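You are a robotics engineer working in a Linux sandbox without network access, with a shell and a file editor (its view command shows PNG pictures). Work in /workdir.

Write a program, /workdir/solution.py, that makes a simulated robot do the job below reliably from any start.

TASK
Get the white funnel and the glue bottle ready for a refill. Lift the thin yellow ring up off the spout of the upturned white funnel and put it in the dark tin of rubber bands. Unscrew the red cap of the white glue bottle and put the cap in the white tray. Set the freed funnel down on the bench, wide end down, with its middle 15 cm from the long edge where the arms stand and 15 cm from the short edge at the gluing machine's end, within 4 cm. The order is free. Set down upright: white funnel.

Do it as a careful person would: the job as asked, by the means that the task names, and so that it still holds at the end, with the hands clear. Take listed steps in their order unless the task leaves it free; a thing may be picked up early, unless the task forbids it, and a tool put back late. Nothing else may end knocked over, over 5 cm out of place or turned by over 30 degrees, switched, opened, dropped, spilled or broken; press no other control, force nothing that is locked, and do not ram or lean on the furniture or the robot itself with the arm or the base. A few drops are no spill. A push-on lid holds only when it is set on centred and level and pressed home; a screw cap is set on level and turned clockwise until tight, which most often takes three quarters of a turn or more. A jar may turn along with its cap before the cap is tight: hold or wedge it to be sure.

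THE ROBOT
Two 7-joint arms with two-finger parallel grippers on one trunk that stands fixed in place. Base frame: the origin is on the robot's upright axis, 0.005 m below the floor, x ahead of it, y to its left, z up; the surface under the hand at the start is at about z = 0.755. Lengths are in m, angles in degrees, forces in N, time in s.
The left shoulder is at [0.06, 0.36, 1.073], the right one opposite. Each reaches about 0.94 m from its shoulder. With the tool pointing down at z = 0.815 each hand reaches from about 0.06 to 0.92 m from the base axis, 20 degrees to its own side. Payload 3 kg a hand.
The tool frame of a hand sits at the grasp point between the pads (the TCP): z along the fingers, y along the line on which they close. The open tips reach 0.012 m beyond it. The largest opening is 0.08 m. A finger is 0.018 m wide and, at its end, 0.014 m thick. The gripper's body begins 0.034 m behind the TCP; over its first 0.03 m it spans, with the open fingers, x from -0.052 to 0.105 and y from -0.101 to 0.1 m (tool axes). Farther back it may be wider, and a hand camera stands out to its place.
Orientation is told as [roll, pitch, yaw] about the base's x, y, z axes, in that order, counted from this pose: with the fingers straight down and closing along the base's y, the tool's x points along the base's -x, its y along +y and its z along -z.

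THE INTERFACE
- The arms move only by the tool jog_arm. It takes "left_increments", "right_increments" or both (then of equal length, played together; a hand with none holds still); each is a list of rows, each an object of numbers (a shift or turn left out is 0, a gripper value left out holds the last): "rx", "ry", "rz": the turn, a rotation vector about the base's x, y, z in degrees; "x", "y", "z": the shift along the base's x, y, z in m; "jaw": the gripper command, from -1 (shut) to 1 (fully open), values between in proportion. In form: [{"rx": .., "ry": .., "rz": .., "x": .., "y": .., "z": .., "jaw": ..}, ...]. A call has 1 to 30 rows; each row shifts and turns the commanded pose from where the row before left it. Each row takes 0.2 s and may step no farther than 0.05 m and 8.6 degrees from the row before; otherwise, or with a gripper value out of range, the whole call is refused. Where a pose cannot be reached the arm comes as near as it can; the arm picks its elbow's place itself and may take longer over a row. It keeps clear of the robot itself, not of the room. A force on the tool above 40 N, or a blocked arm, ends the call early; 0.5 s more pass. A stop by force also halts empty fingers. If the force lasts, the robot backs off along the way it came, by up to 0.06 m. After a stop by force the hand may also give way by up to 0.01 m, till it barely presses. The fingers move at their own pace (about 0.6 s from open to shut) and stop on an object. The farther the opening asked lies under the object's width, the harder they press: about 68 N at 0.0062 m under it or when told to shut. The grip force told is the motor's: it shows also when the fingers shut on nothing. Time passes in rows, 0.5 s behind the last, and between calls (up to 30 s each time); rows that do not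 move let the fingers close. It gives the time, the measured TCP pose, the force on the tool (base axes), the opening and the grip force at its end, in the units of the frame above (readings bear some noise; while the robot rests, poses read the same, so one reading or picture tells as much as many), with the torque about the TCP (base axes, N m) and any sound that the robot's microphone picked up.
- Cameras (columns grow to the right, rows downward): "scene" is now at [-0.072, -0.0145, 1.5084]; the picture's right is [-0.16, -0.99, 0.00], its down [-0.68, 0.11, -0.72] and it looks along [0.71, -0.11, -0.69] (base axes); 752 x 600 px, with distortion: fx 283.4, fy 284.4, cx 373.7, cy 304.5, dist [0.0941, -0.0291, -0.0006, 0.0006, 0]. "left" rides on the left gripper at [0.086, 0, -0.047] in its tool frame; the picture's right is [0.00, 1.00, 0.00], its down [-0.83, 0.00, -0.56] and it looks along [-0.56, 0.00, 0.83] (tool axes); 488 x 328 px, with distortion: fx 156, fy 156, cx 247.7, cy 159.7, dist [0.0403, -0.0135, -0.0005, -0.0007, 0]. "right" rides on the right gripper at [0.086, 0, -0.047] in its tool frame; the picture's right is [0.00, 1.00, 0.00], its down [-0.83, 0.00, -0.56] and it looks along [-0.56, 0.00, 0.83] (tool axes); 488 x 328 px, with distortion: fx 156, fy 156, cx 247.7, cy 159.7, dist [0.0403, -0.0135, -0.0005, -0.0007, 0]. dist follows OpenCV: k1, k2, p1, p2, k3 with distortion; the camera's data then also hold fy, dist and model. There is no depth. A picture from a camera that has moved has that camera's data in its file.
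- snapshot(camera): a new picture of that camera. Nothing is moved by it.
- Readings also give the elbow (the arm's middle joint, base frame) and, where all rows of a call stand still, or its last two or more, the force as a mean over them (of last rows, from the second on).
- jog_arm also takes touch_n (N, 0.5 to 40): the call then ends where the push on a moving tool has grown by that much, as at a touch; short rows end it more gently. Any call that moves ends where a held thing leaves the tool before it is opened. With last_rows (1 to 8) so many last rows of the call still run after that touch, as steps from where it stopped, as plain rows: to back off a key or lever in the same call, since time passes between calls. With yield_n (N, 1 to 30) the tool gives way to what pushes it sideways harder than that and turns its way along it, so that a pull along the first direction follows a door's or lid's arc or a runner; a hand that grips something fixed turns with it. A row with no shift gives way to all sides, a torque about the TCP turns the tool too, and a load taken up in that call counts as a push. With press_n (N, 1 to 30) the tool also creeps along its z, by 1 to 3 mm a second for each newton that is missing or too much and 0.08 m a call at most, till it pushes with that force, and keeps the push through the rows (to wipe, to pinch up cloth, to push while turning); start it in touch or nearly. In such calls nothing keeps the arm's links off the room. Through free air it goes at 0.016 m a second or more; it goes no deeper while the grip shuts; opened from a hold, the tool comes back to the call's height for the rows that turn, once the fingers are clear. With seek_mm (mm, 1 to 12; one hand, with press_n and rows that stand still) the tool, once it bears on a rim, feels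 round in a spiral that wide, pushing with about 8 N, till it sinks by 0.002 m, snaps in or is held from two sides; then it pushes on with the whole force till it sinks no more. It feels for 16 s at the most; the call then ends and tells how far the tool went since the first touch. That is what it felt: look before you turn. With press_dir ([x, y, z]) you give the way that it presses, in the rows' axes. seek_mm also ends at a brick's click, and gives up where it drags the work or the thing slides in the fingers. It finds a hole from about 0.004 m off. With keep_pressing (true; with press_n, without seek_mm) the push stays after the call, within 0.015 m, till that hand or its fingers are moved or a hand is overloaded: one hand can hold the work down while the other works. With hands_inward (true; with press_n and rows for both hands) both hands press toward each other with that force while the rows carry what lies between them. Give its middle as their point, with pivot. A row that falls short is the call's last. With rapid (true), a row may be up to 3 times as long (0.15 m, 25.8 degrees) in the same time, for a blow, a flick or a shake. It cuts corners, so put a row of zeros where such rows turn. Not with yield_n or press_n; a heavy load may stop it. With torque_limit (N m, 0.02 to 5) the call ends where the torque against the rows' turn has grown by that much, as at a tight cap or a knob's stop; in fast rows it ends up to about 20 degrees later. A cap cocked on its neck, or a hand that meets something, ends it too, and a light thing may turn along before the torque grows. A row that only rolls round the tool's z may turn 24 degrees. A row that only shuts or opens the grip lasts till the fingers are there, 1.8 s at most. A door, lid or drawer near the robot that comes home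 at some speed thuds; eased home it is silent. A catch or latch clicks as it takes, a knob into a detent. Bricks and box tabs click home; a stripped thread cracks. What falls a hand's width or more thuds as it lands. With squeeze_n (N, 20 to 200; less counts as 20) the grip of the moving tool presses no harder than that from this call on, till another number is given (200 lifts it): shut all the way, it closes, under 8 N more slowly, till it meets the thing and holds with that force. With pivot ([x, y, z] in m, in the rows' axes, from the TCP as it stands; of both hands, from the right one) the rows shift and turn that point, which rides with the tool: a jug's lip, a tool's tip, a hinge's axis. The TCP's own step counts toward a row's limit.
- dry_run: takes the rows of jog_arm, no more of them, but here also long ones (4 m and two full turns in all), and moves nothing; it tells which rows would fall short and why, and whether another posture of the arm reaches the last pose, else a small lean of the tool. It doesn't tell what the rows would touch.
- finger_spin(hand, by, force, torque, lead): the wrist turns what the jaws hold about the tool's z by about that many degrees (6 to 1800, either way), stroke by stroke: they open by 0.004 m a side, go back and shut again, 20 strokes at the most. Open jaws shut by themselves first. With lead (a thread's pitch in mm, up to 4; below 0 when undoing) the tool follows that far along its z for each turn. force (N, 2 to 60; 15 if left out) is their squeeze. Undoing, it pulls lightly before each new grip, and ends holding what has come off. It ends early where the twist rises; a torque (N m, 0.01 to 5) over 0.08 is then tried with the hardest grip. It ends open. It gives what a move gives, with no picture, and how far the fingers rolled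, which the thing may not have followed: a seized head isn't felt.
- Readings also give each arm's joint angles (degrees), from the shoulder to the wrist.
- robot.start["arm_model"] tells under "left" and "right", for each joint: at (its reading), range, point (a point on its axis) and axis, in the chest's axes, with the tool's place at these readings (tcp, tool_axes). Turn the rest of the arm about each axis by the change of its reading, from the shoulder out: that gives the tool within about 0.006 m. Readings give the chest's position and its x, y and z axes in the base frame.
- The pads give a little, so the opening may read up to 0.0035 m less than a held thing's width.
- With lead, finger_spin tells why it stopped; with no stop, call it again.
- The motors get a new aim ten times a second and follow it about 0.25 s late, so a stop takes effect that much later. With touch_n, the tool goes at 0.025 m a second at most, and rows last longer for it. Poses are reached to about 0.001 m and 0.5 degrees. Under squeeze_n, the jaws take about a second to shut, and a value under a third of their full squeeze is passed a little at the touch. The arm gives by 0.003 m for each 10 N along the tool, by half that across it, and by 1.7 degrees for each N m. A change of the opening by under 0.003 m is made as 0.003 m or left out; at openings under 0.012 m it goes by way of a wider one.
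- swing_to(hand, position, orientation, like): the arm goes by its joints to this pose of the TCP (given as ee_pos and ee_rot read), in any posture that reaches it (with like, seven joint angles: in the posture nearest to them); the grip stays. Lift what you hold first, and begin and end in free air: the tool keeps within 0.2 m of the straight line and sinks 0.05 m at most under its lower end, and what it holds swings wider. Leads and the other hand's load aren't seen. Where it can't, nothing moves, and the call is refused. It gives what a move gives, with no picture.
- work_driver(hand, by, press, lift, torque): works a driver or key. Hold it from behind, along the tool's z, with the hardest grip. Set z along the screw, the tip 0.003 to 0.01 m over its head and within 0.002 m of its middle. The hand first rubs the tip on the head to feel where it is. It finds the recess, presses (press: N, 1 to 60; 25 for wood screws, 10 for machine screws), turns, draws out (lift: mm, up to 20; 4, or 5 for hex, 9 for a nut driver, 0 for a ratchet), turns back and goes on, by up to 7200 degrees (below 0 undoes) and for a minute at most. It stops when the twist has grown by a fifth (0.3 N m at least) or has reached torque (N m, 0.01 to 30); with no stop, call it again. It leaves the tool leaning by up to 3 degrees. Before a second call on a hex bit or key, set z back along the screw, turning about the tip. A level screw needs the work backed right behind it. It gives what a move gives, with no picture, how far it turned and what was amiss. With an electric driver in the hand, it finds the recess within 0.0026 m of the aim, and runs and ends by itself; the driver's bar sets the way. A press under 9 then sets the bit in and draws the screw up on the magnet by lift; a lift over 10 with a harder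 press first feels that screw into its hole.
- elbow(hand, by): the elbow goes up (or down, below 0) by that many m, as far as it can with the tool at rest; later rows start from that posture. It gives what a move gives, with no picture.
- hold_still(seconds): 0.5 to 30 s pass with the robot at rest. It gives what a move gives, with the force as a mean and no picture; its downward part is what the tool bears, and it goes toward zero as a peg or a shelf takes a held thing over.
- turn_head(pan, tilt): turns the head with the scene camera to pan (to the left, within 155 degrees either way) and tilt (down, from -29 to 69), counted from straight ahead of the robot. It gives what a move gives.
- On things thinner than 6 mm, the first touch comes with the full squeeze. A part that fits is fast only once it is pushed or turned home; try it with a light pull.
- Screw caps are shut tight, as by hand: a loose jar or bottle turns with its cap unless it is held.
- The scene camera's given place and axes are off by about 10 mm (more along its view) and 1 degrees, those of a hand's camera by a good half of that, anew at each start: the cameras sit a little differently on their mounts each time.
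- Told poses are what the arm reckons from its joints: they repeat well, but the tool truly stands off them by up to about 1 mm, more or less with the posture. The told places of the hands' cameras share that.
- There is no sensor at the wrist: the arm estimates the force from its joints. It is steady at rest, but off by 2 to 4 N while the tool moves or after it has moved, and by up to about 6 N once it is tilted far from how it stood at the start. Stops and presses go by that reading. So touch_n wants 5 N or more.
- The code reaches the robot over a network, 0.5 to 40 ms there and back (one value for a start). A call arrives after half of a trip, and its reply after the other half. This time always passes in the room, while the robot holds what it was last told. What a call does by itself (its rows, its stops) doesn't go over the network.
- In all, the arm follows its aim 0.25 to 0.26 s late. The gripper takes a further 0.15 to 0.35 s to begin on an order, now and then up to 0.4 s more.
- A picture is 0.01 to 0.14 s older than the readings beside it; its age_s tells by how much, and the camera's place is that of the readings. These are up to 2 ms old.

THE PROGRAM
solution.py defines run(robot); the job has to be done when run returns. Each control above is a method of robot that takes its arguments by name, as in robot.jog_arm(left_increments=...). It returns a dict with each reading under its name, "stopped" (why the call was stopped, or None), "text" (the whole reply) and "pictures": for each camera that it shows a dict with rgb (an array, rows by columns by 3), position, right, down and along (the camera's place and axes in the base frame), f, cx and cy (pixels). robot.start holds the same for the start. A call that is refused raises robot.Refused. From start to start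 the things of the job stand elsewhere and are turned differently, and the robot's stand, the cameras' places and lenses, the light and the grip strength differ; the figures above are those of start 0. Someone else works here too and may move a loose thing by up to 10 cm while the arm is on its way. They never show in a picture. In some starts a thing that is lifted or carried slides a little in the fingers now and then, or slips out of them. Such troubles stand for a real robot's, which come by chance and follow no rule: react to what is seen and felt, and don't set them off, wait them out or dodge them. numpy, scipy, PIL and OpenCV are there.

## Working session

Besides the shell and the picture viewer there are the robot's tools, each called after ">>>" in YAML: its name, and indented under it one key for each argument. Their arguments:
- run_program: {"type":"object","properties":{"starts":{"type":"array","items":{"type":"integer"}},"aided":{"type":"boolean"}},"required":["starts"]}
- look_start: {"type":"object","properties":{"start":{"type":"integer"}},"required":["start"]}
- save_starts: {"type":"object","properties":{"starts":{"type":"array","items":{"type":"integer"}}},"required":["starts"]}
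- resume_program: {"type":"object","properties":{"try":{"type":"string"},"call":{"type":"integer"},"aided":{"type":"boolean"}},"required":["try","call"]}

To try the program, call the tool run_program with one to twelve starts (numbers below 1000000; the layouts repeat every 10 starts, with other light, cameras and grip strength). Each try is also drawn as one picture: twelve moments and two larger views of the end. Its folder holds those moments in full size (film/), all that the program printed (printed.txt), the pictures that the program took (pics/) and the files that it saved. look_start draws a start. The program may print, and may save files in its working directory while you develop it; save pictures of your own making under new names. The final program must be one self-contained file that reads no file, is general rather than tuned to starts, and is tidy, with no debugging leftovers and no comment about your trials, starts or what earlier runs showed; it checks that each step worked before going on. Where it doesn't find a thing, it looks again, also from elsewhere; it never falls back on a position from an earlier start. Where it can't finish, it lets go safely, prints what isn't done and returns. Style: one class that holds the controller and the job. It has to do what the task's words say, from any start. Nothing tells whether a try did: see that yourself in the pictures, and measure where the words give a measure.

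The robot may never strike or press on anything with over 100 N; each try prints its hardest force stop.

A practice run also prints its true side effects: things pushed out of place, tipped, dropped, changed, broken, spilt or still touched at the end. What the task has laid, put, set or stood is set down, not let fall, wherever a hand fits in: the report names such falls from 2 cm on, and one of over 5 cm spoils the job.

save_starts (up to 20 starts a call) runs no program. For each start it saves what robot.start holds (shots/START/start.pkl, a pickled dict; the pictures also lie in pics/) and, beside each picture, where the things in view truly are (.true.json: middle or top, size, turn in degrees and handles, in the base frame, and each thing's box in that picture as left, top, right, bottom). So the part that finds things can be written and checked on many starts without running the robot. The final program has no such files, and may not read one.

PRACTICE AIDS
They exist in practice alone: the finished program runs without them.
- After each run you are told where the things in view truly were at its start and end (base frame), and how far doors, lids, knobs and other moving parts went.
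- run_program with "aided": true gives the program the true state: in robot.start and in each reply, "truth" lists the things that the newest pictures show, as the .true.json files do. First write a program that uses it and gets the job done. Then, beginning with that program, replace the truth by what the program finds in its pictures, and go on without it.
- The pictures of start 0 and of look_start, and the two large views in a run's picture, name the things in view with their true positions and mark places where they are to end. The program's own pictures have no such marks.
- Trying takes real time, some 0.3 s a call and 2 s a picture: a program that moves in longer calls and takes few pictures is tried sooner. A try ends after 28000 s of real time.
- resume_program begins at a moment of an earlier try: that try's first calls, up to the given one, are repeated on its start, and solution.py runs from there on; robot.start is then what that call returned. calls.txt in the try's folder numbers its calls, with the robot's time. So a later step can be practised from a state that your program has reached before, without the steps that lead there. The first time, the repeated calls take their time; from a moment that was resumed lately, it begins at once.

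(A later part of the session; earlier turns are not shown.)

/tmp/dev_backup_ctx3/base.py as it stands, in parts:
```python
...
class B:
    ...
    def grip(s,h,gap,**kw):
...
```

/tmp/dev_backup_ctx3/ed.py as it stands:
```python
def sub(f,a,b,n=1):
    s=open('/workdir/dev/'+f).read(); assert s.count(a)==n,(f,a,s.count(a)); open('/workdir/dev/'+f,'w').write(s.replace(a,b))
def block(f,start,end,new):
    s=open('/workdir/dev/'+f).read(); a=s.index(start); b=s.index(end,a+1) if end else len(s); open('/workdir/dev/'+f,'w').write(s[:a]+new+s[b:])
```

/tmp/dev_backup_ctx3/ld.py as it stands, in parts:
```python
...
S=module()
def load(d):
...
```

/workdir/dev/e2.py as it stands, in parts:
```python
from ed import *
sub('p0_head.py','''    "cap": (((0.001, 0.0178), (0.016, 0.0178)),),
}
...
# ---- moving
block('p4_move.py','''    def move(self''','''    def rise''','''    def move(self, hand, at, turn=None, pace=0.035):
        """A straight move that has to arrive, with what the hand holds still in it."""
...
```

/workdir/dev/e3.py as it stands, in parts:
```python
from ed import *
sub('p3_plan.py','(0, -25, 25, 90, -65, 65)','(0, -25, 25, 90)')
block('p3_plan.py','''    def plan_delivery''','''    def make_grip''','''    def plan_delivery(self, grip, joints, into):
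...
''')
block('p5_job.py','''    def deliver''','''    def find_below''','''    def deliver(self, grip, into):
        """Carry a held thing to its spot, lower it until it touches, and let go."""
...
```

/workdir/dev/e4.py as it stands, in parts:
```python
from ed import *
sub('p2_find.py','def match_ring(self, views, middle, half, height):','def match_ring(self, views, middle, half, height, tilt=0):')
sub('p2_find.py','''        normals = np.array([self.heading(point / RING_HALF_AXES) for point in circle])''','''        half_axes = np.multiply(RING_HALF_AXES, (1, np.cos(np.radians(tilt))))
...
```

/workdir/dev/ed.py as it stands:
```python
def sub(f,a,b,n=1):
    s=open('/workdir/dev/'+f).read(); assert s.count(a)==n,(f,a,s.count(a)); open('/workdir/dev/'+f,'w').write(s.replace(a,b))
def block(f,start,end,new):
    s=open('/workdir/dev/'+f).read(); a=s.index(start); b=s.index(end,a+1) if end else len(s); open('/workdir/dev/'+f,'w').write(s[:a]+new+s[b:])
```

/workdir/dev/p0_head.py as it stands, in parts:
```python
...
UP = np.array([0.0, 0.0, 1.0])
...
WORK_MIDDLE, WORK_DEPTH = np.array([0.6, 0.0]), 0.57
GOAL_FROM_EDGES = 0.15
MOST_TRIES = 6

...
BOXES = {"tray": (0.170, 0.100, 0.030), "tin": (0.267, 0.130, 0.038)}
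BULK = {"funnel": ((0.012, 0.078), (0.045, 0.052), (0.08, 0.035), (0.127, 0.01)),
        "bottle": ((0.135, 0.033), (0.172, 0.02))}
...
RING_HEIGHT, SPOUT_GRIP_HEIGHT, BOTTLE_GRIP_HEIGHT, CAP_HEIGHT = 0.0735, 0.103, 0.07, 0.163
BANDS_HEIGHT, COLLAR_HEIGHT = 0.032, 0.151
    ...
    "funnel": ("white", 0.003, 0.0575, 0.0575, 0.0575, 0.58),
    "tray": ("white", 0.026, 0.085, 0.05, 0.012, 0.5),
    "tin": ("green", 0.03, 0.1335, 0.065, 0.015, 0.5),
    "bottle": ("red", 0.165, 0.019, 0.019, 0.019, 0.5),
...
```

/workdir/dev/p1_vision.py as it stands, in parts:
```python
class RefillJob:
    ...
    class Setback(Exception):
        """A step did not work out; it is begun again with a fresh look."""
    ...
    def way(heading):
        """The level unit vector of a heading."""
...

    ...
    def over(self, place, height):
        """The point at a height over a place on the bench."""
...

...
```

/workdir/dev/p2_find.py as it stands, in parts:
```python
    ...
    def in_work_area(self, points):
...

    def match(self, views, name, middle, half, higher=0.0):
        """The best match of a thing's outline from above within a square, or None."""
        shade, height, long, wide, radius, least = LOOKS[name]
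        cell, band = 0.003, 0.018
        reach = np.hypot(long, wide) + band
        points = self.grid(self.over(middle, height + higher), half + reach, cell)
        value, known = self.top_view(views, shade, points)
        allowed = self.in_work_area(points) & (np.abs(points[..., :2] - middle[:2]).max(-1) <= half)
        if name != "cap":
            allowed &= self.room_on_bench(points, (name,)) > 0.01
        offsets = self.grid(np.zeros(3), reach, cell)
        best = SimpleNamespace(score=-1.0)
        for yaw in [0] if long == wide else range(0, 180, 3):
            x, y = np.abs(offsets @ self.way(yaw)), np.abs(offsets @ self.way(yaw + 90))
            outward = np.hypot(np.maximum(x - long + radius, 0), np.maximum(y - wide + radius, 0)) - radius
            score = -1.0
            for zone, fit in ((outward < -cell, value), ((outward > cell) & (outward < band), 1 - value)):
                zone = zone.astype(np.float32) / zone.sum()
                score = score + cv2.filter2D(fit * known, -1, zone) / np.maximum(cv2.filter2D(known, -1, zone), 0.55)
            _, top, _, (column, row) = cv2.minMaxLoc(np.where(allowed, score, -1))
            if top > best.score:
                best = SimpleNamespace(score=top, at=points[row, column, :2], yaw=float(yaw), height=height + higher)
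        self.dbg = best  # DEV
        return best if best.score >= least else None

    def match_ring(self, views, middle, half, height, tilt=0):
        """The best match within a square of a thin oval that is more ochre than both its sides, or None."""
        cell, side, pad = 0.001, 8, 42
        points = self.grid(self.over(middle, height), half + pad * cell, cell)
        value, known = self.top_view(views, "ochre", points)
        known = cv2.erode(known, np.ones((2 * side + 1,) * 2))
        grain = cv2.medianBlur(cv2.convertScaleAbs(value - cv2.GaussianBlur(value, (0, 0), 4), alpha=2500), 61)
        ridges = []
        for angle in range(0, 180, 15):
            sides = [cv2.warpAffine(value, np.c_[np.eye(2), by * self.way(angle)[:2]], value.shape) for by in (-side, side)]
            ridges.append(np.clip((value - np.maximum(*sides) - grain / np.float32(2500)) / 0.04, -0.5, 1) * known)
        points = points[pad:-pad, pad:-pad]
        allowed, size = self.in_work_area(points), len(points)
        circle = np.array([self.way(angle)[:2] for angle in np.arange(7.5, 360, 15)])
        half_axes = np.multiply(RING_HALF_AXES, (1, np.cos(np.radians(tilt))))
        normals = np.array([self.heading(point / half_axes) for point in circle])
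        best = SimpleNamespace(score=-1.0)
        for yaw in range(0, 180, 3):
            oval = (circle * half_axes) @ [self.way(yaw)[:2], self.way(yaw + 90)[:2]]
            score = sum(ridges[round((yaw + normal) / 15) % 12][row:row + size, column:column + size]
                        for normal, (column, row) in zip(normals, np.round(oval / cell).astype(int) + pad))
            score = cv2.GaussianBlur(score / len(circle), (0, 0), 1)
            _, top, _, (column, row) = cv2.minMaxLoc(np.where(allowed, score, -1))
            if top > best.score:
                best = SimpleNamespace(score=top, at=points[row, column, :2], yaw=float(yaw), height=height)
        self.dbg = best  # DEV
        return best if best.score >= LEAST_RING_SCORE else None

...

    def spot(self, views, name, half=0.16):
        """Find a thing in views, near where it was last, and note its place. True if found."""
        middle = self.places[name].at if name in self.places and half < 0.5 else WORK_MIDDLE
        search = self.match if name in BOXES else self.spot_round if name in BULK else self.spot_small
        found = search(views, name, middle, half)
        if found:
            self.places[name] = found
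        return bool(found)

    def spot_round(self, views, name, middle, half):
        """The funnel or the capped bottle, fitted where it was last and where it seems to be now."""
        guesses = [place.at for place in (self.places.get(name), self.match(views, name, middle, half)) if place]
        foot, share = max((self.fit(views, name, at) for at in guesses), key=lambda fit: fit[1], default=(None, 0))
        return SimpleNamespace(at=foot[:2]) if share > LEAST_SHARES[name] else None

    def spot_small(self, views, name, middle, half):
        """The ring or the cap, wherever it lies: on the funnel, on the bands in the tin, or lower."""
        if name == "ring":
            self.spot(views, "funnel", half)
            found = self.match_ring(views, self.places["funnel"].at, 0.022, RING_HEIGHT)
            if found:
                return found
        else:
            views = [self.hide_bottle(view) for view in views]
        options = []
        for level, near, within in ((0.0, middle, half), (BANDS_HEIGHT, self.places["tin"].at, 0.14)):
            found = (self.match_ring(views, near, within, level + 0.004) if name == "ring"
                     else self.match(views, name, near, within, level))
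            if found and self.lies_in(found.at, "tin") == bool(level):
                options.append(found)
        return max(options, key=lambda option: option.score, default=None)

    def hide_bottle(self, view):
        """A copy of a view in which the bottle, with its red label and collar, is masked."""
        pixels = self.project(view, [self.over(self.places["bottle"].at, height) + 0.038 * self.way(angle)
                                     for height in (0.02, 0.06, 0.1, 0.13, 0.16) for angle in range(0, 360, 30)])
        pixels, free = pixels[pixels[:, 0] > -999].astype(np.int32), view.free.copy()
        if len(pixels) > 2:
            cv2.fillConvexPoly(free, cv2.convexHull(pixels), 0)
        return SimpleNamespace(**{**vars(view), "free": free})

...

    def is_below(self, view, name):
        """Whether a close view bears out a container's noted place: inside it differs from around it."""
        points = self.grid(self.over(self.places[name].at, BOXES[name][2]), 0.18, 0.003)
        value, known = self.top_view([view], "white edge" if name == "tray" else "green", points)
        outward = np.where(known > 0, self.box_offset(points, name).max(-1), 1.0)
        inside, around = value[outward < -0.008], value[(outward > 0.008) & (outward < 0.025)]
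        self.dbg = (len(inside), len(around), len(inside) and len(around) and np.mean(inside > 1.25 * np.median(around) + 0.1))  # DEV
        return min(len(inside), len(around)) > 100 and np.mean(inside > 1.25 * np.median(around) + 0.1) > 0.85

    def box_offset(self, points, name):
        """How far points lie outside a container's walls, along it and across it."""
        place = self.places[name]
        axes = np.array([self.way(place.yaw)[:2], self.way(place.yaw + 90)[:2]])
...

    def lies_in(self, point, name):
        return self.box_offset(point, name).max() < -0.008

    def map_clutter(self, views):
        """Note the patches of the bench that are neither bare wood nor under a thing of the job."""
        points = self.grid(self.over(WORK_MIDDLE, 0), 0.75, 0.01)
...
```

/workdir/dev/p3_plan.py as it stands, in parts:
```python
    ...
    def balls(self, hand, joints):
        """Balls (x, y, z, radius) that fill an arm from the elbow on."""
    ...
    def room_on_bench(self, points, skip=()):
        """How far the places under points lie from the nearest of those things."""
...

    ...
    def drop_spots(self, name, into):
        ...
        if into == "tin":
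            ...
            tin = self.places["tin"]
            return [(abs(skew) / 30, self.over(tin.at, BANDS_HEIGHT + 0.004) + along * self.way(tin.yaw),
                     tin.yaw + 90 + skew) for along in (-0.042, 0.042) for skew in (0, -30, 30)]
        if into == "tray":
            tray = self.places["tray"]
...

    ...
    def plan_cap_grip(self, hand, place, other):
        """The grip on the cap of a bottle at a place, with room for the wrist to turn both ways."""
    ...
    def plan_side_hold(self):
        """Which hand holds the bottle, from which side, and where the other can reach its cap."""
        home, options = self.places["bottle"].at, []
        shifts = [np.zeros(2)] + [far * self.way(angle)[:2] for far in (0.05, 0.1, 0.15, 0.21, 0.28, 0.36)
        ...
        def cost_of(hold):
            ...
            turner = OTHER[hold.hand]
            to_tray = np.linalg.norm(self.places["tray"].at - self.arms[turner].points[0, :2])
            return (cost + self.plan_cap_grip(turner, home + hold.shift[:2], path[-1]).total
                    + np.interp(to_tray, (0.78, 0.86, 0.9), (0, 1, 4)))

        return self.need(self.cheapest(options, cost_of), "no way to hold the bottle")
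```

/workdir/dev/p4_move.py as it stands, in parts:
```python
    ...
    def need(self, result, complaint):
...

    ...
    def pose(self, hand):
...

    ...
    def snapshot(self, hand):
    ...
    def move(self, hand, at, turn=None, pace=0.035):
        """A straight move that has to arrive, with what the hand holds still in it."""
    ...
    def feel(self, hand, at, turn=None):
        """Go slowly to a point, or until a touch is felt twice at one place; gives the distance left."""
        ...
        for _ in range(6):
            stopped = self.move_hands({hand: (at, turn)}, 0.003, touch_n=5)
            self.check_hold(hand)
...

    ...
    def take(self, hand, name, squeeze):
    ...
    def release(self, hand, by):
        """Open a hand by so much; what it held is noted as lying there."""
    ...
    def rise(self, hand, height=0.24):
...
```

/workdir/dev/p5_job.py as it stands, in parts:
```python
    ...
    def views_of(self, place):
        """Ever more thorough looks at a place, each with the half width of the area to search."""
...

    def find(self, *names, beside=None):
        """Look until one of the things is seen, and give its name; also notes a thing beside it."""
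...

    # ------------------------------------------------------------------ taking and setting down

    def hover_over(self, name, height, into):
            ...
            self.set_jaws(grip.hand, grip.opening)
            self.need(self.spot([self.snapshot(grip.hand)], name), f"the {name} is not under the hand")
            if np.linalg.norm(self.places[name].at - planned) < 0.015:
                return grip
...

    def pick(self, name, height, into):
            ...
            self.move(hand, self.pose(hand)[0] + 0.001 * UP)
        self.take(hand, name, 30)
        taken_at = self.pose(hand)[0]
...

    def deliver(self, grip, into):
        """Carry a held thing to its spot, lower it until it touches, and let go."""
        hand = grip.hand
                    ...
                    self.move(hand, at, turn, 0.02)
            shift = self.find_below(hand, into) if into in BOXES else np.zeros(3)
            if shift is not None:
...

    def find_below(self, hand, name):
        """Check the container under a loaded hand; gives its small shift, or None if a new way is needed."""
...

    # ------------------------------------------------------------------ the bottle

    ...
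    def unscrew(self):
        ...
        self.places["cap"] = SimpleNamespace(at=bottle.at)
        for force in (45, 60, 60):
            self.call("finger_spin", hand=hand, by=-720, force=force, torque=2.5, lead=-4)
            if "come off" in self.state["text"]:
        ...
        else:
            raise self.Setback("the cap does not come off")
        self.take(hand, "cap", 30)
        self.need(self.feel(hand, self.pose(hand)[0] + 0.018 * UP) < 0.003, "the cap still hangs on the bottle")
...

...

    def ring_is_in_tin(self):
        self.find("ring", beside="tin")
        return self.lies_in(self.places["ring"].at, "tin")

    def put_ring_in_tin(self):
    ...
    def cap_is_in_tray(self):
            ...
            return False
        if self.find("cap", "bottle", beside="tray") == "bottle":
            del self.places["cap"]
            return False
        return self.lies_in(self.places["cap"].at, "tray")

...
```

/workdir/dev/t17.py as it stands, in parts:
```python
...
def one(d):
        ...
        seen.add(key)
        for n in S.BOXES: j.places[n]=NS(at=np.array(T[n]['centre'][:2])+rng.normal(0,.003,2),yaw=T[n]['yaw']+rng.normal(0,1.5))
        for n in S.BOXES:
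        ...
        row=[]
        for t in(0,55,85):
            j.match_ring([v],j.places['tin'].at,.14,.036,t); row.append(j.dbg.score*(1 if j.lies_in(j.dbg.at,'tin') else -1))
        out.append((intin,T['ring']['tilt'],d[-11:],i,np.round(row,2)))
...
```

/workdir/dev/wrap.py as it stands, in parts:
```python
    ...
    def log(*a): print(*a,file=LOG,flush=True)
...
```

```bash
cd /workdir/dev && python3 - <<'EOF'
import glob,re,numpy as np
for n in('tray','tin'):
    R=[]
    for f in glob.glob('../runs/0[012][059]_start*/log.txt'):
        for l in open(f):
            m=re.match(r'\s+match v(\d+) %s (\S+) .* err \[(\S+), (\S+)\]'%n,l)
            if m: R.append((int(m[1]),float(m[2]),np.hypot(float(m[3]),float(m[4]))))
    R=np.array(R); print(n,'survey',np.percentile(R[R[:,0]==9,1],[0,10,50]),'good',np.percentile(R[(R[:,0]>9)&(R[:,2]<10),1],[0,5,10,50]),'bad',np.sort(R[R[:,2]>12,1])[-8:])
EOF
cat > e5.py <<'EOF'
from ed import *
block('p2_find.py','    def is_below','    def box_offset','')
sub('p2_find.py','''        known = cv2.erode(known, np.ones((2 * side + 1,) * 2))
''','''        known = cv2.erode(known, np.ones((2 * side + 1,) * 2))
        if tilt:
            known *= self.lies_in(points, "tin", 0.014)
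''')
sub('p2_find.py','''        allowed, size = self.in_work_area(points), len(points)
''','''        allowed, size = self.may_lie_at(points), len(points)
''')
sub('p2_find.py','''        allowed = self.in_work_area(points) & (np.abs(points[..., :2] - middle[:2]).max(-1) <= half)
        if name != "cap":
            allowed &= self.room_on_bench(points, (name,)) > 0.01
''','''        allowed = self.in_work_area(points) & (np.abs(points[..., :2] - middle[:2]).max(-1) <= half)
        allowed &= self.may_lie_at(points) if name == "cap" else self.room_on_bench(points, (name,)) > 0.01
''')
sub('p2_find.py','''    def match(self''','''    def may_lie_at(self, points):
        """Where a small thing may be: at the height of the bands in the tin, at other heights outside it."""
        on_bands = np.abs(points[..., 2] - self.bench_z - BANDS_HEIGHT) < 0.015
        return self.in_work_area(points) & (self.lies_in(points, "tin", 0.0) == on_bands)

    def match(self''')
block('p2_find.py','''    def lies_in''','''    def map_clutter''','''    def lies_in(self, points, name, margin=0.008):
        return self.box_offset(points, name).max(-1) < -margin

''')
block('p2_find.py','''        if name == "ring":
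            self.spot(views, "funnel", half)''','''    def hide_bottle''','''        tin = self.places["tin"].at
        if name == "cap":
            views = [self.hide_bottle(view) for view in views]
            return self.match(views, name, middle, half) or self.match(views, name, tin, 0.14, BANDS_HEIGHT)
        self.spot(views, "funnel", half)
        return (self.match_ring(views, self.places["funnel"].at, 0.022, RING_HEIGHT)
                or self.match_ring(views, tin, 0.14, BANDS_HEIGHT + 0.004)
                or self.match_ring(views, middle, half, 0.004)
                or self.match_ring(views, tin, 0.14, BANDS_HEIGHT, tilt=85))

''')
EOF
python3 e5.py; sed -i 's/^        for n in S.BOXES:$/        for n in ():/; s/(0,55,85)/(0,60,85)/; s/,.14,.036,t)/,.14,.032 if t else .036,t)/; s/\*(1 if j.lies_in(j.dbg.at,.tin.) else -1)//; s/^        row=\[\]$/        row=[]/' t17.py; echo "for o in O:
    if (not o[0] and o[4][2]>.55) or (o[0] and o[4][0]<.42 and o[4][2]<.7): print(o)" >> t17.py; python3 t17.py | cut -c1-100
```

```text
tray survey [0.76 0.8  0.85] good [0.57  0.611 0.688 0.81 ] bad [0.5  0.53 0.53 0.56 0.57 0.59 0.66 0.75]
tin survey [0.81  0.83  0.865] good [0.61 0.79 0.81 0.89] bad [0.58 0.64 0.65 0.7  0.72 0.76 0.79 0.82]
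false 135 [[0.02  0.1   0.28  0.36 ]
 [0.    0.1   0.2   0.33 ]
 [0.    0.3   0.536 0.78 ]]
flat 120 [[0.    0.209 0.665]
 [0.    0.139 0.23 ]
 [0.    0.336 0.55 ]]
edge 32 [[0.16   0.2    0.2175 0.265  0.348 ]
 [0.2    0.22   0.23   0.25   0.309 ]
 [0.52   0.72   0.85   0.925  0.989 ]]
(np.True_, 17, '025_start12', 16, array([0.33, 0.28, 0.53]))
(np.True_, 17, '025_start12', 31, array([0.36, 0.21, 0.4 ]))
(np.True_, 17, '025_start12', 32, array([0.12, 0.13, 0.4 ]))
(np.True_, 17, '025_start12', 33, array([0., 0., 0.]))
(np.True_, 3, '025_start20', 18, array([0.22, 0.18, 0.44]))
(np.True_, 3, '025_start20', 26, array([0.02, 0.  , 0.  ]))
(np.True_, 13, '010_start28', 19, array([0., 0., 0.]))
(np.True_, 11, '010_start22', 24, array([0.37, 0.25, 0.47]))
(np.True_, 11, '010_start22', 36, array([0.27, 0.14, 0.49]))
(np.False_, 26, '010_start21', 14, array([0.3 , 0.19, 0.58]))
(np.True_, 2, '010_start21', 34, array([0.21, 0.13, 0.26]))
(np.True_, 3, '010_start26', 21, array([0.28, 0.07, 0.34]))
(np.True_, 3, '010_start26', 22, array([0.07, 0.06, 0.29]))
(np.True_, 3, '010_start26', 23, array([0., 0., 0.]))
(np.True_, 3, '010_start26', 29, array([0.16, 0.19, 0.26]))
(np.True_, 7, '010_start17', 20, array([0.2 , 0.24, 0.29]))
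(np.True_, 7, '010_start17', 24, array([0.41, 0.3 , 0.63]))
(np.True_, 7, '010_start17', 33, array([0.13, 0.15, 0.34]))
(np.True_, 7, '010_start17', 36, array([0.32, 0.26, 0.63]))
(np.True_, 180, '010_start12', 46, array([0.36, 0.14, 0.46]))
(np.True_, 25, '010_start24', 17, array([0.27, 0.16, 0.41]))
(np.True_, 25, '010_start24', 26, array([0., 0., 0.]))
(np.True_, 25, '010_start24', 29, array([0.31, 0.24, 0.51]))
(np.True_, 3, '010_start29', 16, array([0.4 , 0.23, 0.58]))
(np.True_, 3, '010_start29', 29, array([0.12, 0.12, 0.26]))
(np.True_, 144, '010_start23', 26, array([0.21, 0.22, 0.52]))
(np.True_, 144, '010_start23', 27, array([0.16, 0.22, 0.62]))
(np.False_, 0, '009_start13', 22, array([0.36, 0.17, 0.56]))
(np.False_, 0, '009_start18', 23, array([0.26, 0.22, 0.64]))
(np.False_, 0, '009_start45', 31, array([0.25, 0.19, 0.56]))
(np.True_, 3, '009_start19', 16, array([0.3 , 0.25, 0.54]))
(np.True_, 3, '009_start19', 29, array([0.2 , 0.18, 0.3 ]))
(np.True_, 7, '009_start16', 27, array([0.33, 0.19, 0.39]))
(np.True_, 7, '009_start16', 28, array([0.33, 0.15, 0.39]))
(np.True_, 7, '009_start16', 35, array([0.23, 0.1 , 0.26]))
(np.False_, 0, '009_start17', 25, array([0.28, 0.16, 0.63]))
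(np.False_, 0, '009_start14', 64, array([0.24, 0.22, 0.72]))
(np.False_, 0, '009_start25', 20, array([0.11, 0.26, 0.64]))
(np.False_, 0, '009_start25', 22, array([0.2 , 0.33, 0.78]))
(np.False_, 0, '009_start12', 17, array([0.16, 0.15, 0.57]))
```

```bash
cd /workdir/dev && python3 - <<'EOF'
from ed import *
sub('p2_find.py','''        if tilt:
            known *= self.lies_in(points, "tin", 0.014)
''','''        contrast = 0.04
        if tilt:
            known, contrast = known * self.lies_in(points, "tin", 0.014), 0.16
''')
sub('p2_find.py',') / 0.04, -0.5, 1)',') / contrast, -0.5, 1)')
EOF
sed -i 's/o\[4\]\[2\]>.55) or (o\[0\] and o\[4\]\[0\]<.42 and o\[4\]\[2\]<.7)/o[4][2]>.3) or (o[0] and 30<o[1]<150 and max(o[4])<.45)/' t17.py; python3 t17.py | cut -c1-100
```

```text
false 135 [[0.02  0.1   0.28  0.36 ]
 [0.    0.02  0.066 0.1  ]
 [0.    0.08  0.18  0.24 ]]
flat 120 [[0.    0.209 0.665]
 [0.    0.03  0.11 ]
 [0.    0.11  0.37 ]]
edge 32 [[0.16   0.2    0.2175 0.265  0.348 ]
 [0.09   0.121  0.1575 0.17   0.21  ]
 [0.37   0.503  0.6475 0.75   0.92  ]]
(np.True_, 144, '010_start23', 26, array([0.21, 0.16, 0.37]))
```

```bash
cd /workdir/dev && python3 - <<'EOF'
from ed import *
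sub('p2_find.py','''        cell, band = 0.003, 0.018
''','''        cell, band, least_seen = 0.003, 0.018, 0.85 if name in BOXES else 0.55
''')
sub('p2_find.py','''                score = score + cv2.filter2D(fit * known, -1, zone) / np.maximum(cv2.filter2D(known, -1, zone), 0.55)''','''                seen = np.maximum(cv2.filter2D(known, -1, zone), least_seen)
                score = score + cv2.filter2D(fit * known, -1, zone) / seen''')
sub('p0_head.py','0.085, 0.05, 0.012, 0.5)','0.085, 0.05, 0.012, 0.6)')
sub('p0_head.py','0.1335, 0.065, 0.015, 0.5)','0.1335, 0.065, 0.015, 0.66)')
EOF
cat > t18.py <<'EOF'
from ld import *
from multiprocessing import Pool
NS=SimpleNamespace
def one(d):
    cv2.setNumThreads(1)
    j,st,view=load(d); out=[]; seen=set()
    if j.corner is None: return []
    for i,r in enumerate(st['views']):
        T=r['T']; key=tuple(np.round(r['at']/2,2))
        if i<10 or key in seen or r['tool'][0][2]-j.bench_z<.15 or len(seen)>14: continue
        seen.add(key); v=view(i)
        for n in S.BULK: j.places[n]=NS(at=np.array(T[n]['centre'][:2]))
        for n in S.BOXES:
            c=np.array(T[n]['centre'][:2]); far=np.linalg.norm(c-r['tool'][0][:2])
            if far>.4: continue
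            j.match([v],n,c,.16); b=j.dbg
            if hasattr(b,'at'): out.append((n=='tin',far,b.score,np.linalg.norm(b.at-c)*1e3,abs((b.yaw-T[n]['yaw']+90)%180-90)))
    return out
O=np.array(sum(Pool(2).map(one,glob.glob('../runs/025_start*')+glob.glob('../runs/010_start*')+glob.glob('../runs/009_start*')),[])); np.set_printoptions(suppress=True)
for k in(0,1):
    A=O[O[:,0]==k]; print('near scores',np.percentile(A[A[:,1]<.1,2],[0,10,25,50]).round(2))
    for lo,hi in((.5,.6),(.6,.66),(.66,.72),(.72,.8),(.8,1)):
        B=A[(A[:,2]>lo)&(A[:,2]<=hi)]
        if len(B): print(k,lo,len(B),np.percentile(B[:,3],[50,90,100]).round(),np.percentile(B[:,4],[50,100]))
EOF
time python3 t18.py
```

```text
near scores [0.63 0.66 0.84 0.84]
0 0.5 29 [ 33.  44. 133.] [ 9. 90.]
0 0.6 25 [ 15.  28. 225.] [ 3. 24.]
0 0.66 27 [  6.  15. 106.] [ 3. 28.]
0 0.72 46 [ 3. 11. 15.] [ 1. 12.]
0 0.8 123 [ 3.  8. 18.] [0. 4.]
near scores [0.35 0.42 0.67 0.79]
1 0.5 22 [ 17.  59. 103.] [ 3. 24.]
1 0.6 15 [ 9. 45. 54.] [2. 8.]
1 0.66 13 [11. 18. 28.] [1. 3.]
1 0.72 20 [ 6. 12. 13.] [1. 5.]
1 0.8 85 [ 4.  9. 11.] [1. 3.]
real	2m59.523s
user	5m18.055s
sys	0m0.346s
```

```bash
cd /workdir/dev && grep BENCH ../runs/025_start23/log.txt; sed -n '/#292/,/#303/p' ../runs/025_start23/log.txt | cut -c1-100 | head -24; sed -n '/#78 /,/#89 /p' ../runs/025_start23/log.txt | cut -c1-90
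```

```text
BENCH z 0.7468 true [0.541, -0.361, 0.747] goal [0.5115, 0.1897]
 #292 384s jog_a l [0.5157, 0.1348, 0.8614] F [-0.8, -0.5, -0.2] g 0.0165 26.4 q [21, 14, 5, 136, -3
      TRUTH white funnel [0.52, 0.193, 0.822] 28.0 0
 #293 386s jog_a l [0.5108, 0.1888, 0.8622] F [-1.3, -1.0, -1.3] g 0.0165 26.0 q [17, 11, 3, 141, -2
      TRUTH white funnel [0.521, 0.194, 0.81] 28.0 0
 #294 387s jog_a l [0.5121, 0.1895, 0.8503] F [-0.7, 0.2, -0.9] g 0.0165 25.6 q [17, 13, 3, 141, -2,
 #295 388s jog_a l [0.5117, 0.1894, 0.8501] F [-0.5, -0.1, -1.2] g 0.0165 26.1 q [17, 13, 3, 141, -2
 #296 390s jog_a l [0.5118, 0.1893, 0.8501] F [-0.4, -0.1, -0.9] g 0.0515 0.0 q [17, 13, 3, 141, -2,
 #297 391s jog_a l [0.5115, 0.1897, 0.8904] F [-0.2, -0.8, -0.2] g 0.0515 0.1 q [17, 7, 4, 141, -1, 
 #298 392s jog_a l [0.5116, 0.1899, 0.9463] F [0.1, 0.5, -1.0] g 0.0515 0.0 q [17, 0, 4, 140, 0, 41,
> find ['funnel']
      TRUTH white funnel [0.606, 0.204, 0.81] 27.0 0
   match v92 funnel 0.87 h 0.003 ok [0.599, 0.198] 0.0 err [1.6, -1.1]
   fit v92 funnel 0.17 [0.5167, 0.1915, 0.7468] err [-80.4, -8.0]
   fit v92 funnel 0.96 [0.5977, 0.2005, 0.7466] err [0.6, 1.1]
> pick ['funnel', 0.103, 'goal']
> plan_grip 0.0s {'hand': 'left', 'price': 0.0, 'total': 0.0}
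 #301 394s jog_a l [0.511, 0.1899, 0.9865] F [-0.8, 0.9, -0.3] g 0.0515 0.0 q [17, -5, 4, 138, 0, 47
 #302 395s swing l [0.5975, 0.2004, 0.9873] F [-1.8, 0.8, 0.4] g 0.0515 0.2 q [14, 8, 2, 122, 0, 50,
 #303 397s jog_a l [0.5973, 0.2004, 0.9869] F [-2.1, 0.6, 0.4] g 0.0564 0.1 q [14, 8, 2, 122, 0, 50,
 #78 98s jog_a l [0.5984, 0.2341, 0.7603] F [-1.4, 0.9, 0.7] g 0.0276 26.5 q [-5, 35, 16, 
      TRUTH yellow pull ring [0.598, 0.233, 0.825] 137.0 0
 #80 101s jog_a l [0.5985, 0.2337, 0.8351] F [-0.8, 0.0, 0.0] g 0.0276 26.7 q [-9, 25, 21,
> deliver ['tin']
> plan_delivery 0.0s {'price': 0.17, 'end': [0.78, 0.2, 0.79], 'total': 0.52}
      TRUTH yellow pull ring [0.644, 0.225, 0.824] 130.0 1
 #81 102s jog_a l [0.644, 0.2257, 0.8348] F [-2.3, 0.8, 0.3] g 0.0276 26.6 q [-9, 31, 22, 
      TRUTH yellow pull ring [0.708, 0.215, 0.807] 120.0 0
 #82 103s jog_a l [0.7083, 0.2153, 0.8178] F [-0.8, 1.2, 1.2] g 0.0276 26.7 q [-7, 42, 22,
      TRUTH yellow pull ring [0.781, 0.202, 0.808] 107.0 1
 #83 105s jog_a l [0.7816, 0.2021, 0.818] F [-2.4, 0.2, 0.4] g 0.0276 26.3 q [-4, 55, 23, 
   match v21 tin 0.70 h 0.030 ok [0.789, 0.165] 108.0 err [-3.0, 7.0]
      TRUTH yellow pull ring [0.778, 0.203, 0.784] 108.0 2
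 #86 109s jog_a l [0.7789, 0.2035, 0.7941] F [0.0, 0.7, 1.2] g 0.0276 27.0 q [-4, 57, 22, 
 #87 110s jog_a l [0.778, 0.2034, 0.7934] F [0.0, 0.4, 2.4] g 0.0276 26.7 q [-4, 57, 22, 7
      TRUTH yellow pull ring [0.782, 0.198, 0.765] -62.0 103
 #88 112s jog_a l [0.7777, 0.2044, 0.7937] F [0.0, 0.3, 2.3] g 0.0416 0.1 q [-4, 57, 22, 7
 #89 113s jog_a l [0.7781, 0.204, 0.8326] F [-1.2, 1.1, 0.4] g 0.0416 0.0 q [-5, 53, 24, 7
```

```bash
cd /workdir/dev && cat > e6.py <<'EOF'
from ed import *
sub('p0_head.py','0.085, 0.05, 0.012, 0.6)','0.085, 0.05, 0.012, 0.55)')
sub('p0_head.py','0.1335, 0.065, 0.015, 0.66)','0.1335, 0.065, 0.015, 0.55)')
sub('p0_head.py','MOST_TRIES = 6','MOST_TRIES = 8')
block('p2_find.py','''    def spot(self''','''    def spot_round''','''    def search(self, views, name, half):
        """A thing's place in views, within a square round where it was last, or None."""
        middle = self.places[name].at if name in self.places and half < 0.5 else WORK_MIDDLE
        method = self.match if name in BOXES else self.search_round if name in BULK else self.search_small
        return method(views, name, middle, half)

    def spot(self, views, name, half=0.16):
        """Find a thing in views and note its place. True if found."""
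        found = self.search(views, name, half)
        if found:
            self.places[name] = found
        return bool(found)

    def track(self, views, half=0.16):
        """Note where views clearly show a large thing moved; gives the names of those that they bear out."""
        seen = set()
        for name in (*BULK, *BOXES):
            found = name not in self.held.values() and self.search(views, name, half)
            if found and np.linalg.norm(found.at - self.places[name].at) < 0.02:
                seen.add(name)
            elif found and found.score > 0.73:
                seen.add(name)
                self.places[name] = found
        return seen

''')
sub('p2_find.py','def spot_round','def search_round')
sub('p2_find.py','def spot_small','def search_small')
sub('p2_find.py','SimpleNamespace(at=foot[:2]) if','SimpleNamespace(at=foot[:2], score=share) if')
sub('p3_plan.py','''            return [(abs(skew) / 30, self.over(tin.at, BANDS_HEIGHT + 0.004) + along * self.way(tin.yaw),
                     tin.yaw + 90 + skew) for along in (-0.042, 0.042) for skew in (0, -30, 30)]
''','''            middle = self.over(tin.at, BANDS_HEIGHT + 0.004)
            return [(abs(skew) / 30 + 10 * abs(along), middle + along * self.way(tin.yaw), tin.yaw + 90 + skew)
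                    for along in (0, -0.078, 0.078) for skew in (0, -30, 30)]
''')
sub('p3_plan.py','''            to_tray = np.linalg.norm(self.places["tray"].at - self.arms[turner].points[0, :2])
            return (cost + self.plan_cap_grip(turner, home + hold.shift[:2], path[-1]).total
                    + np.interp(to_tray, (0.78, 0.86, 0.9), (0, 1, 4)))
''','''            to_tray = np.linalg.norm(tray - self.arms[turner].points[0, :2])
            off_tray = min(np.linalg.norm(ball[:2] - tray) - ball[3] for ball in self.balls(hold.hand, path[-1]))
            return (cost + self.plan_cap_grip(turner, home + hold.shift[:2], path[-1]).total
                    + np.interp(to_tray, (0.78, 0.86, 0.9), (0, 1, 4)) + np.interp(off_tray, (0.02, 0.08), (3, 0)))
''')
sub('p3_plan.py','''home, options = self.places["bottle"].at, []''','''home, tray, options = self.places["bottle"].at, self.places["tray"].at, []''')
block('p5_job.py','''    def find(self''','''    # ------------------------------------------------------------------ taking''','''    def find(self, *names):
        """Look until one of the things is seen, and give its name."""
        for views, half in self.views_of(self.places[names[0]].at):
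            seen = self.track(views, half)
            for name in names:
                if name in seen if name in BOXES else self.spot(views, name, half):
                    return name
        raise self.Setback(f"the {names[0]} was not found")

''')
sub('p5_job.py','''            self.need(self.spot([self.snapshot(grip.hand)], name), f"the {name} is not under the hand")
''','''            views = [self.snapshot(grip.hand)]
            self.track(views)
            self.need(self.spot(views, name), f"the {name} is not under the hand")
''')
sub('p5_job.py','self.take(hand, name, 30)','self.take(hand, name, 22 if name == "ring" else 30)')
block('p5_job.py','''            shift = self.find_below(hand, into)''','''    # ------------------------------------------------------------------ the bottle''','''            if 0.003 < self.feel(hand, way.end - 0.016 * UP) < 0.034:
                self.release(hand, 0.035 if grip.name == "funnel" else 0.014)
                self.move(hand, self.pose(hand)[0] + 0.04 * UP, pace=0.012)
                self.rise(hand, 0.2)
                return
            self.need(into in BOXES, f"the {grip.name} did not come to rest on the bench")
            self.move(hand, self.over(self.pose(hand)[0], 0.24), pace=0.02)
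            self.track([self.snapshot(hand)])
        raise self.Setback(f"the {grip.name} does not come to rest in the {into}")

''')
sub('p5_job.py','''        """Carry a held thing to its spot, lower it until it touches, and let go."""''','''        """Carry a held thing to its spot, and let go where it touches down at the right height."""''')
sub('p5_job.py','''        self.find("ring", beside="tin")
        return self.lies_in(self.places["ring"].at, "tin")
''','''        self.find("ring")
        return self.places["ring"].height < 0.06 and self.is_in("ring", "tin")
''')
sub('p5_job.py','''    def ring_is_in_tin''','''    def is_in(self, name, container):
        """Whether a thing that was just seen lies in a container, after a look at that too."""
        self.find(container)
        return self.lies_in(self.places[name].at, container)

    def ring_is_in_tin''')
sub('p5_job.py','''self.find("cap", "bottle", beside="tray")''','''self.find("cap", "bottle")''')
sub('p5_job.py','''return self.lies_in(self.places["cap"].at, "tray")''','''return self.is_in("cap", "tray")''')
sub('p4_move.py','{hand: (at, turn)}, 0.003, touch_n=5','{hand: (at, turn)}, 0.002, touch_n=5')
sub('p5_job.py','''        for force in (45, 60, 60):
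''','''        self.take(hand, "cap", 20)
        for force in (45, 60, 60, 60):
''')
sub('p5_job.py','''        else:
            raise self.Setback("the cap does not come off")''','''        else:
            self.release(hand, 0.016)
            raise self.Setback("the cap does not come off")''')
EOF
python3 e6.py; ./build.sh
```

```text
(no output)
```

>>> run_program:
  starts: [12,23,34,36,39,95]
  aided: true

```text
start 12: the program ran to its end; ended at 330 s after 222 calls; force stops 0; side effects: none; picture: runs/026_start12/film.png
truly, at the start (base frame, m): yellow pull ring middle [0.418, 0.149, 0.826], turned 126.0 degrees; rubber band tin middle [0.773, 0.201, 0.772], turned 110.0 degrees; glue bottle middle [0.605, -0.317, 0.837], turned 118.0 degrees; white work tray middle [0.532, -0.126, 0.768], turned 162.0 degrees; white funnel middle [0.412, 0.158, 0.815], turned 126.0 degrees; bench back strip top [0.522, -0.318, 0.753], turned 95.0 degrees; red bottle cap middle [0.605, -0.317, 0.916], turned 118.0 degrees; batch card middle [0.693, -0.183, 0.762], turned 104.0 degrees; tangle of rubber bands middle [0.716, 0.271, 0.772], turned 110.0 degrees; glued block of batch cards middle [0.689, -0.188, 0.758], turned 97.0 degrees; rubber stamp middle [0.697, -0.313, 0.793], turned 95.0 degrees; tangle of rubber bands middle [0.745, 0.19, 0.772], turned 110.0 degrees; tangle of rubber bands middle [0.773, 0.291, 0.772], turned 110.0 degrees; tangle of rubber bands middle [0.801, 0.211, 0.772], turned 110.0 degrees; tangle of rubber bands middle [0.774, 0.111, 0.772], turned 110.0 degrees; glue pot lid middle [0.845, -0.007, 0.836], turned 95.0 degrees
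truly, at the end (base frame, m): yellow pull ring middle [0.778, 0.202, 0.79], turned -68.0 degrees; rubber band tin middle [0.774, 0.201, 0.772], turned 110.0 degrees; glue bottle middle [0.605, -0.317, 0.837], turned 118.0 degrees; white work tray middle [0.533, -0.126, 0.768], turned 162.0 degrees; white funnel middle [0.486, 0.24, 0.815], turned 126.0 degrees; bench back strip top [0.522, -0.318, 0.753], turned 95.0 degrees; large shoe heel middle [0.699, -0.514, 0.76], turned 98.0 degrees; small shoe heel middle [0.708, -0.459, 0.762], turned -60.0 degrees; rubber stamp middle [0.697, -0.313, 0.793], turned 95.0 degrees; medium shoe heel middle [0.72, -0.574, 0.763], turned 116.0 degrees
Setback: the ring is not in the left hand
Setback: the ring is not in the left hand
Done.

start 23: the program ran to its end; ended at 283 s after 184 calls; force stops 0; side effects: none; picture: runs/026_start23/film.png
truly, at the start (base frame, m): yellow pull ring middle [0.523, 0.05, 0.82], turned 28.0 degrees; rubber band tin middle [0.792, 0.158, 0.766], turned 110.0 degrees; glue bottle middle [0.476, -0.104, 0.831], turned 87.0 degrees; white work tray middle [0.708, -0.04, 0.762], turned 95.0 degrees; white funnel middle [0.531, 0.055, 0.81], turned 28.0 degrees; bench back strip top [0.541, -0.361, 0.747], turned 95.0 degrees; red bottle cap middle [0.476, -0.104, 0.911], turned 87.0 degrees; batch card middle [0.711, -0.225, 0.756], turned 104.0 degrees; glued block of batch cards middle [0.708, -0.231, 0.752], turned 97.0 degrees; rubber stamp middle [0.716, -0.355, 0.788], turned 95.0 degrees; glue pot lid middle [0.864, -0.05, 0.831], turned 95.0 degrees; tally sheet middle [0.845, -0.201, 0.761], its own corners [[0.936, -0.263, 0.761], [0.934, -0.135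, 0.761], [0.754, -0.138, 0.762], [0.756, -0.266, 0.76]], 100% lying open; tally book middle [0.861, -0.201, 0.755], turned 91.0 degrees; large shoe heel middle [0.787, -0.427, 0.76], turned 5.0 degrees; yellow glue pot middle [0.864, -0.05, 0.79], turned 95.0 degrees; tangle of rubber bands middle [0.735, 0.228, 0.767], turned 110.0 degrees
truly, at the end (base frame, m): yellow pull ring middle [0.795, 0.162, 0.785], turned 108.0 degrees; rubber band tin middle [0.793, 0.158, 0.766], turned 110.0 degrees; glue bottle middle [0.473, -0.1, 0.831], turned 96.0 degrees; white work tray middle [0.709, -0.04, 0.762], turned 95.0 degrees; white funnel middle [0.52, 0.194, 0.81], turned 29.0 degrees; bench back strip top [0.541, -0.361, 0.747], turned 95.0 degrees; rubber stamp middle [0.716, -0.355, 0.788], turned 95.0 degrees; small shoe heel middle [0.727, -0.501, 0.757], turned -60.0 degrees; large shoe heel middle [0.717, -0.557, 0.755], turned 98.0 degrees
truly, parts that move: power knob turns from 0 (shut) to 90 (open) degrees: 0 at the start, 0 to 0 on the way, 0 at the end
Setback: the ring is not in the left hand
Done.

start 34: the program ran to its end; ended at 253 s after 166 calls; force stops 0; side effects: none; picture: runs/026_start34/film.png
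truly, at the start (base frame, m): yellow pull ring middle [0.47, 0.109, 0.815], turned -84.0 degrees; rubber band tin middle [0.83, 0.109, 0.76], turned 102.0 degrees; glue bottle middle [0.564, -0.208, 0.825], turned 173.0 degrees; white work tray middle [0.72, -0.076, 0.756], turned 87.0 degrees; white funnel middle [0.471, 0.099, 0.804], turned -84.0 degrees; bench back strip top [0.51, -0.372, 0.741], turned 87.0 degrees; red bottle cap middle [0.564, -0.208, 0.905], turned 173.0 degrees; batch card middle [0.698, -0.261, 0.75], turned 96.0 degrees; glued block of batch cards middle [0.694, -0.265, 0.746], turned 89.0 degrees; rubber stamp middle [0.685, -0.39, 0.782], turned 87.0 degrees; tally sheet middle [0.834, -0.254, 0.755], its own corners [[0.915, -0.328, 0.755], [0.93, -0.201, 0.756], [0.752, -0.18, 0.756], [0.737, -0.307, 0.755]], 100% lying open; large shoe heel middle [0.746, -0.471, 0.754], turned -2.0 degrees; glue pot lid middle [0.873, -0.107, 0.825], turned 87.0 degrees; tally book middle [0.849, -0.257, 0.749], turned 83.0 degrees; small shoe heel middle [0.676, -0.536, 0.751], turned -67.0 degrees; tangle of rubber bands middle [0.783, 0.186, 0.761], turned 102.0 degrees
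truly, at the end (base frame, m): yellow pull ring middle [0.837, 0.108, 0.779], turned -78.0 degrees; rubber band tin middle [0.831, 0.108, 0.76], turned 102.0 degrees; glue bottle middle [0.564, -0.208, 0.825], turned 174.0 degrees; white work tray middle [0.72, -0.077, 0.756], turned 87.0 degrees; white funnel middle [0.557, 0.168, 0.804], turned -84.0 degrees; bench back strip top [0.51, -0.372, 0.741], turned 87.0 degrees; rubber stamp middle [0.685, -0.39, 0.782], turned 87.0 degrees; small shoe heel middle [0.676, -0.536, 0.751], turned -67.0 degrees; large shoe heel middle [0.659, -0.59, 0.749], turned 90.0 degrees; medium shoe heel middle [0.673, -0.652, 0.752], turned 108.0 degrees
truly, parts that move: power knob turns from 0 (shut) to 90 (open) degrees: 0 at the start, 0 to 0 on the way, 0 at the end
Done.

start 36: the program ran to its end; ended at 247 s after 159 calls; force stops 0; side effects: none; picture: runs/026_start36/film.png
truly, at the start (base frame, m): yellow pull ring middle [0.458, 0.202, 0.82], turned 89.0 degrees; rubber band tin middle [0.811, 0.097, 0.766], turned 103.0 degrees; glue bottle middle [0.533, -0.039, 0.831], turned -7.0 degrees; white work tray middle [0.703, -0.089, 0.762], turned 88.0 degrees; white funnel middle [0.458, 0.212, 0.809], turned 89.0 degrees; bench back strip top [0.498, -0.388, 0.747], turned 88.0 degrees; red bottle cap middle [0.533, -0.039, 0.91], turned -7.0 degrees; glue pot lid middle [0.857, -0.118, 0.83], turned 88.0 degrees; batch card middle [0.684, -0.274, 0.756], turned 97.0 degrees; glued block of batch cards middle [0.68, -0.279, 0.752], turned 90.0 degrees; rubber stamp middle [0.673, -0.404, 0.787], turned 88.0 degrees
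truly, at the end (base frame, m): yellow pull ring middle [0.812, 0.098, 0.784], turned -74.0 degrees; rubber band tin middle [0.811, 0.097, 0.766], turned 103.0 degrees; glue bottle middle [0.533, -0.039, 0.831], turned -7.0 degrees; white work tray middle [0.704, -0.09, 0.762], turned 88.0 degrees; white funnel middle [0.538, 0.173, 0.809], turned 89.0 degrees; bench back strip top [0.498, -0.388, 0.747], turned 88.0 degrees; rubber stamp middle [0.673, -0.404, 0.787], turned 88.0 degrees; small shoe heel middle [0.666, -0.55, 0.756], turned -67.0 degrees; large shoe heel middle [0.65, -0.604, 0.754], turned 91.0 degrees; large shoe heel middle [0.735, -0.483, 0.759], turned -1.0 degrees; medium shoe heel middle [0.664, -0.666, 0.758], turned 109.0 degrees
truly, parts that move: power knob turns from 0 (shut) to 90 (open) degrees: 0 at the start, 0 to 0 on the way, 0 at the end
Done.

start 39: the program ran to its end; ended at 297 s after 192 calls; force stops 0; side effects: none; picture: runs/026_start39/film.png
truly, at the start (base frame, m): yellow pull ring middle [0.471, 0.021, 0.83], turned -17.0 degrees; rubber band tin middle [0.835, 0.152, 0.776], turned 111.0 degrees; glue bottle middle [0.622, -0.362, 0.841], turned 177.0 degrees; white work tray middle [0.754, -0.048, 0.772], turned 96.0 degrees; white funnel middle [0.481, 0.018, 0.82], turned -17.0 degrees; bench back strip top [0.592, -0.372, 0.757], turned 96.0 degrees; red bottle cap middle [0.622, -0.362, 0.921], turned 177.0 degrees; rubber stamp middle [0.768, -0.363, 0.798], turned 96.0 degrees; batch card middle [0.761, -0.233, 0.766], turned 105.0 degrees; glued block of batch cards middle [0.757, -0.239, 0.762], turned 98.0 degrees; tangle of rubber bands middle [0.776, 0.221, 0.777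], turned 111.0 degrees
truly, at the end (base frame, m): yellow pull ring middle [0.845, 0.154, 0.794], turned -76.0 degrees; rubber band tin middle [0.835, 0.152, 0.776], turned 111.0 degrees; glue bottle middle [0.621, -0.363, 0.841], turned -175.0 degrees; white work tray middle [0.755, -0.049, 0.772], turned 96.0 degrees; white funnel middle [0.562, 0.176, 0.82], turned -17.0 degrees; bench back strip top [0.592, -0.372, 0.757], turned 96.0 degrees
Done.

start 95: the program ran to its end; ended at 264 s after 165 calls; force stops 0; side effects: none; picture: runs/026_start95/film.png
truly, at the start (base frame, m): yellow pull ring middle [0.607, 0.035, 0.826], turned 148.0 degrees; rubber band tin middle [0.626, 0.33, 0.771], turned 153.0 degrees; glue bottle middle [0.72, -0.284, 0.836], turned -123.0 degrees; white work tray middle [0.7, 0.127, 0.767], turned 138.0 degrees; white funnel middle [0.598, 0.04, 0.815], turned 148.0 degrees; bench back strip top [0.795, -0.222, 0.752], turned 138.0 degrees; red bottle cap middle [0.72, -0.284, 0.916], turned -123.0 degrees; tangle of rubber bands middle [0.613, 0.302, 0.772], turned 153.0 degrees; tangle of rubber bands middle [0.537, 0.342, 0.772], turned 153.0 degrees; tangle of rubber bands middle [0.688, 0.264, 0.772], turned 153.0 degrees; tangle of rubber bands middle [0.64, 0.356, 0.772], turned 153.0 degrees; glue pot lid middle [0.821, 0.226, 0.836], turned 138.0 degrees; tangle of rubber bands middle [0.564, 0.395, 0.772], turned 153.0 degrees; tangle of rubber bands middle [0.715, 0.317, 0.772], turned 153.0 degrees; yellow glue pot middle [0.821, 0.226, 0.795], turned 138.0 degrees; leather strip middle [0.7, 0.4, 0.754], turned 158.0 degrees
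truly, at the end (base frame, m): yellow pull ring middle [0.626, 0.332, 0.79], turned 154.0 degrees; rubber band tin middle [0.626, 0.33, 0.771], turned 153.0 degrees; glue bottle middle [0.721, -0.283, 0.836], turned -123.0 degrees; white work tray middle [0.7, 0.127, 0.767], turned 138.0 degrees; white funnel middle [0.389, 0.168, 0.815], turned 148.0 degrees; bench back strip top [0.795, -0.222, 0.752], turned 138.0 degrees; tangle of rubber bands middle [0.564, 0.395, 0.772], turned 153.0 degrees; black gap knob middle [0.676, 0.727, 0.953], turned to -0.0 degrees (shut 0.0, open 360.0); tangle of rubber bands middle [0.537, 0.342, 0.772], turned 153.0 degrees; roller head middle [0.729, 0.627, 0.89], turned to -0.0 degrees (shut 0.0, open 9.0); tangle of rubber bands middle [0.64, 0.356, 0.772], turned 153.0 degrees; tangle of rubber bands middle [0.614, 0.302, 0.772], turned 153.0 degrees; leather strip middle [0.694, 0.418, 0.754], turned 164.0 degrees
truly, parts that move: black gap knob turns from 0 (shut) to 360 (open) degrees: -0 at the start, -0 to -0 on the way, -0 at the end; roller head turns from 0 (shut) to 9 (open) degrees: -0 at the start, -0 to -0 on the way, -0 at the end
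Done.
```

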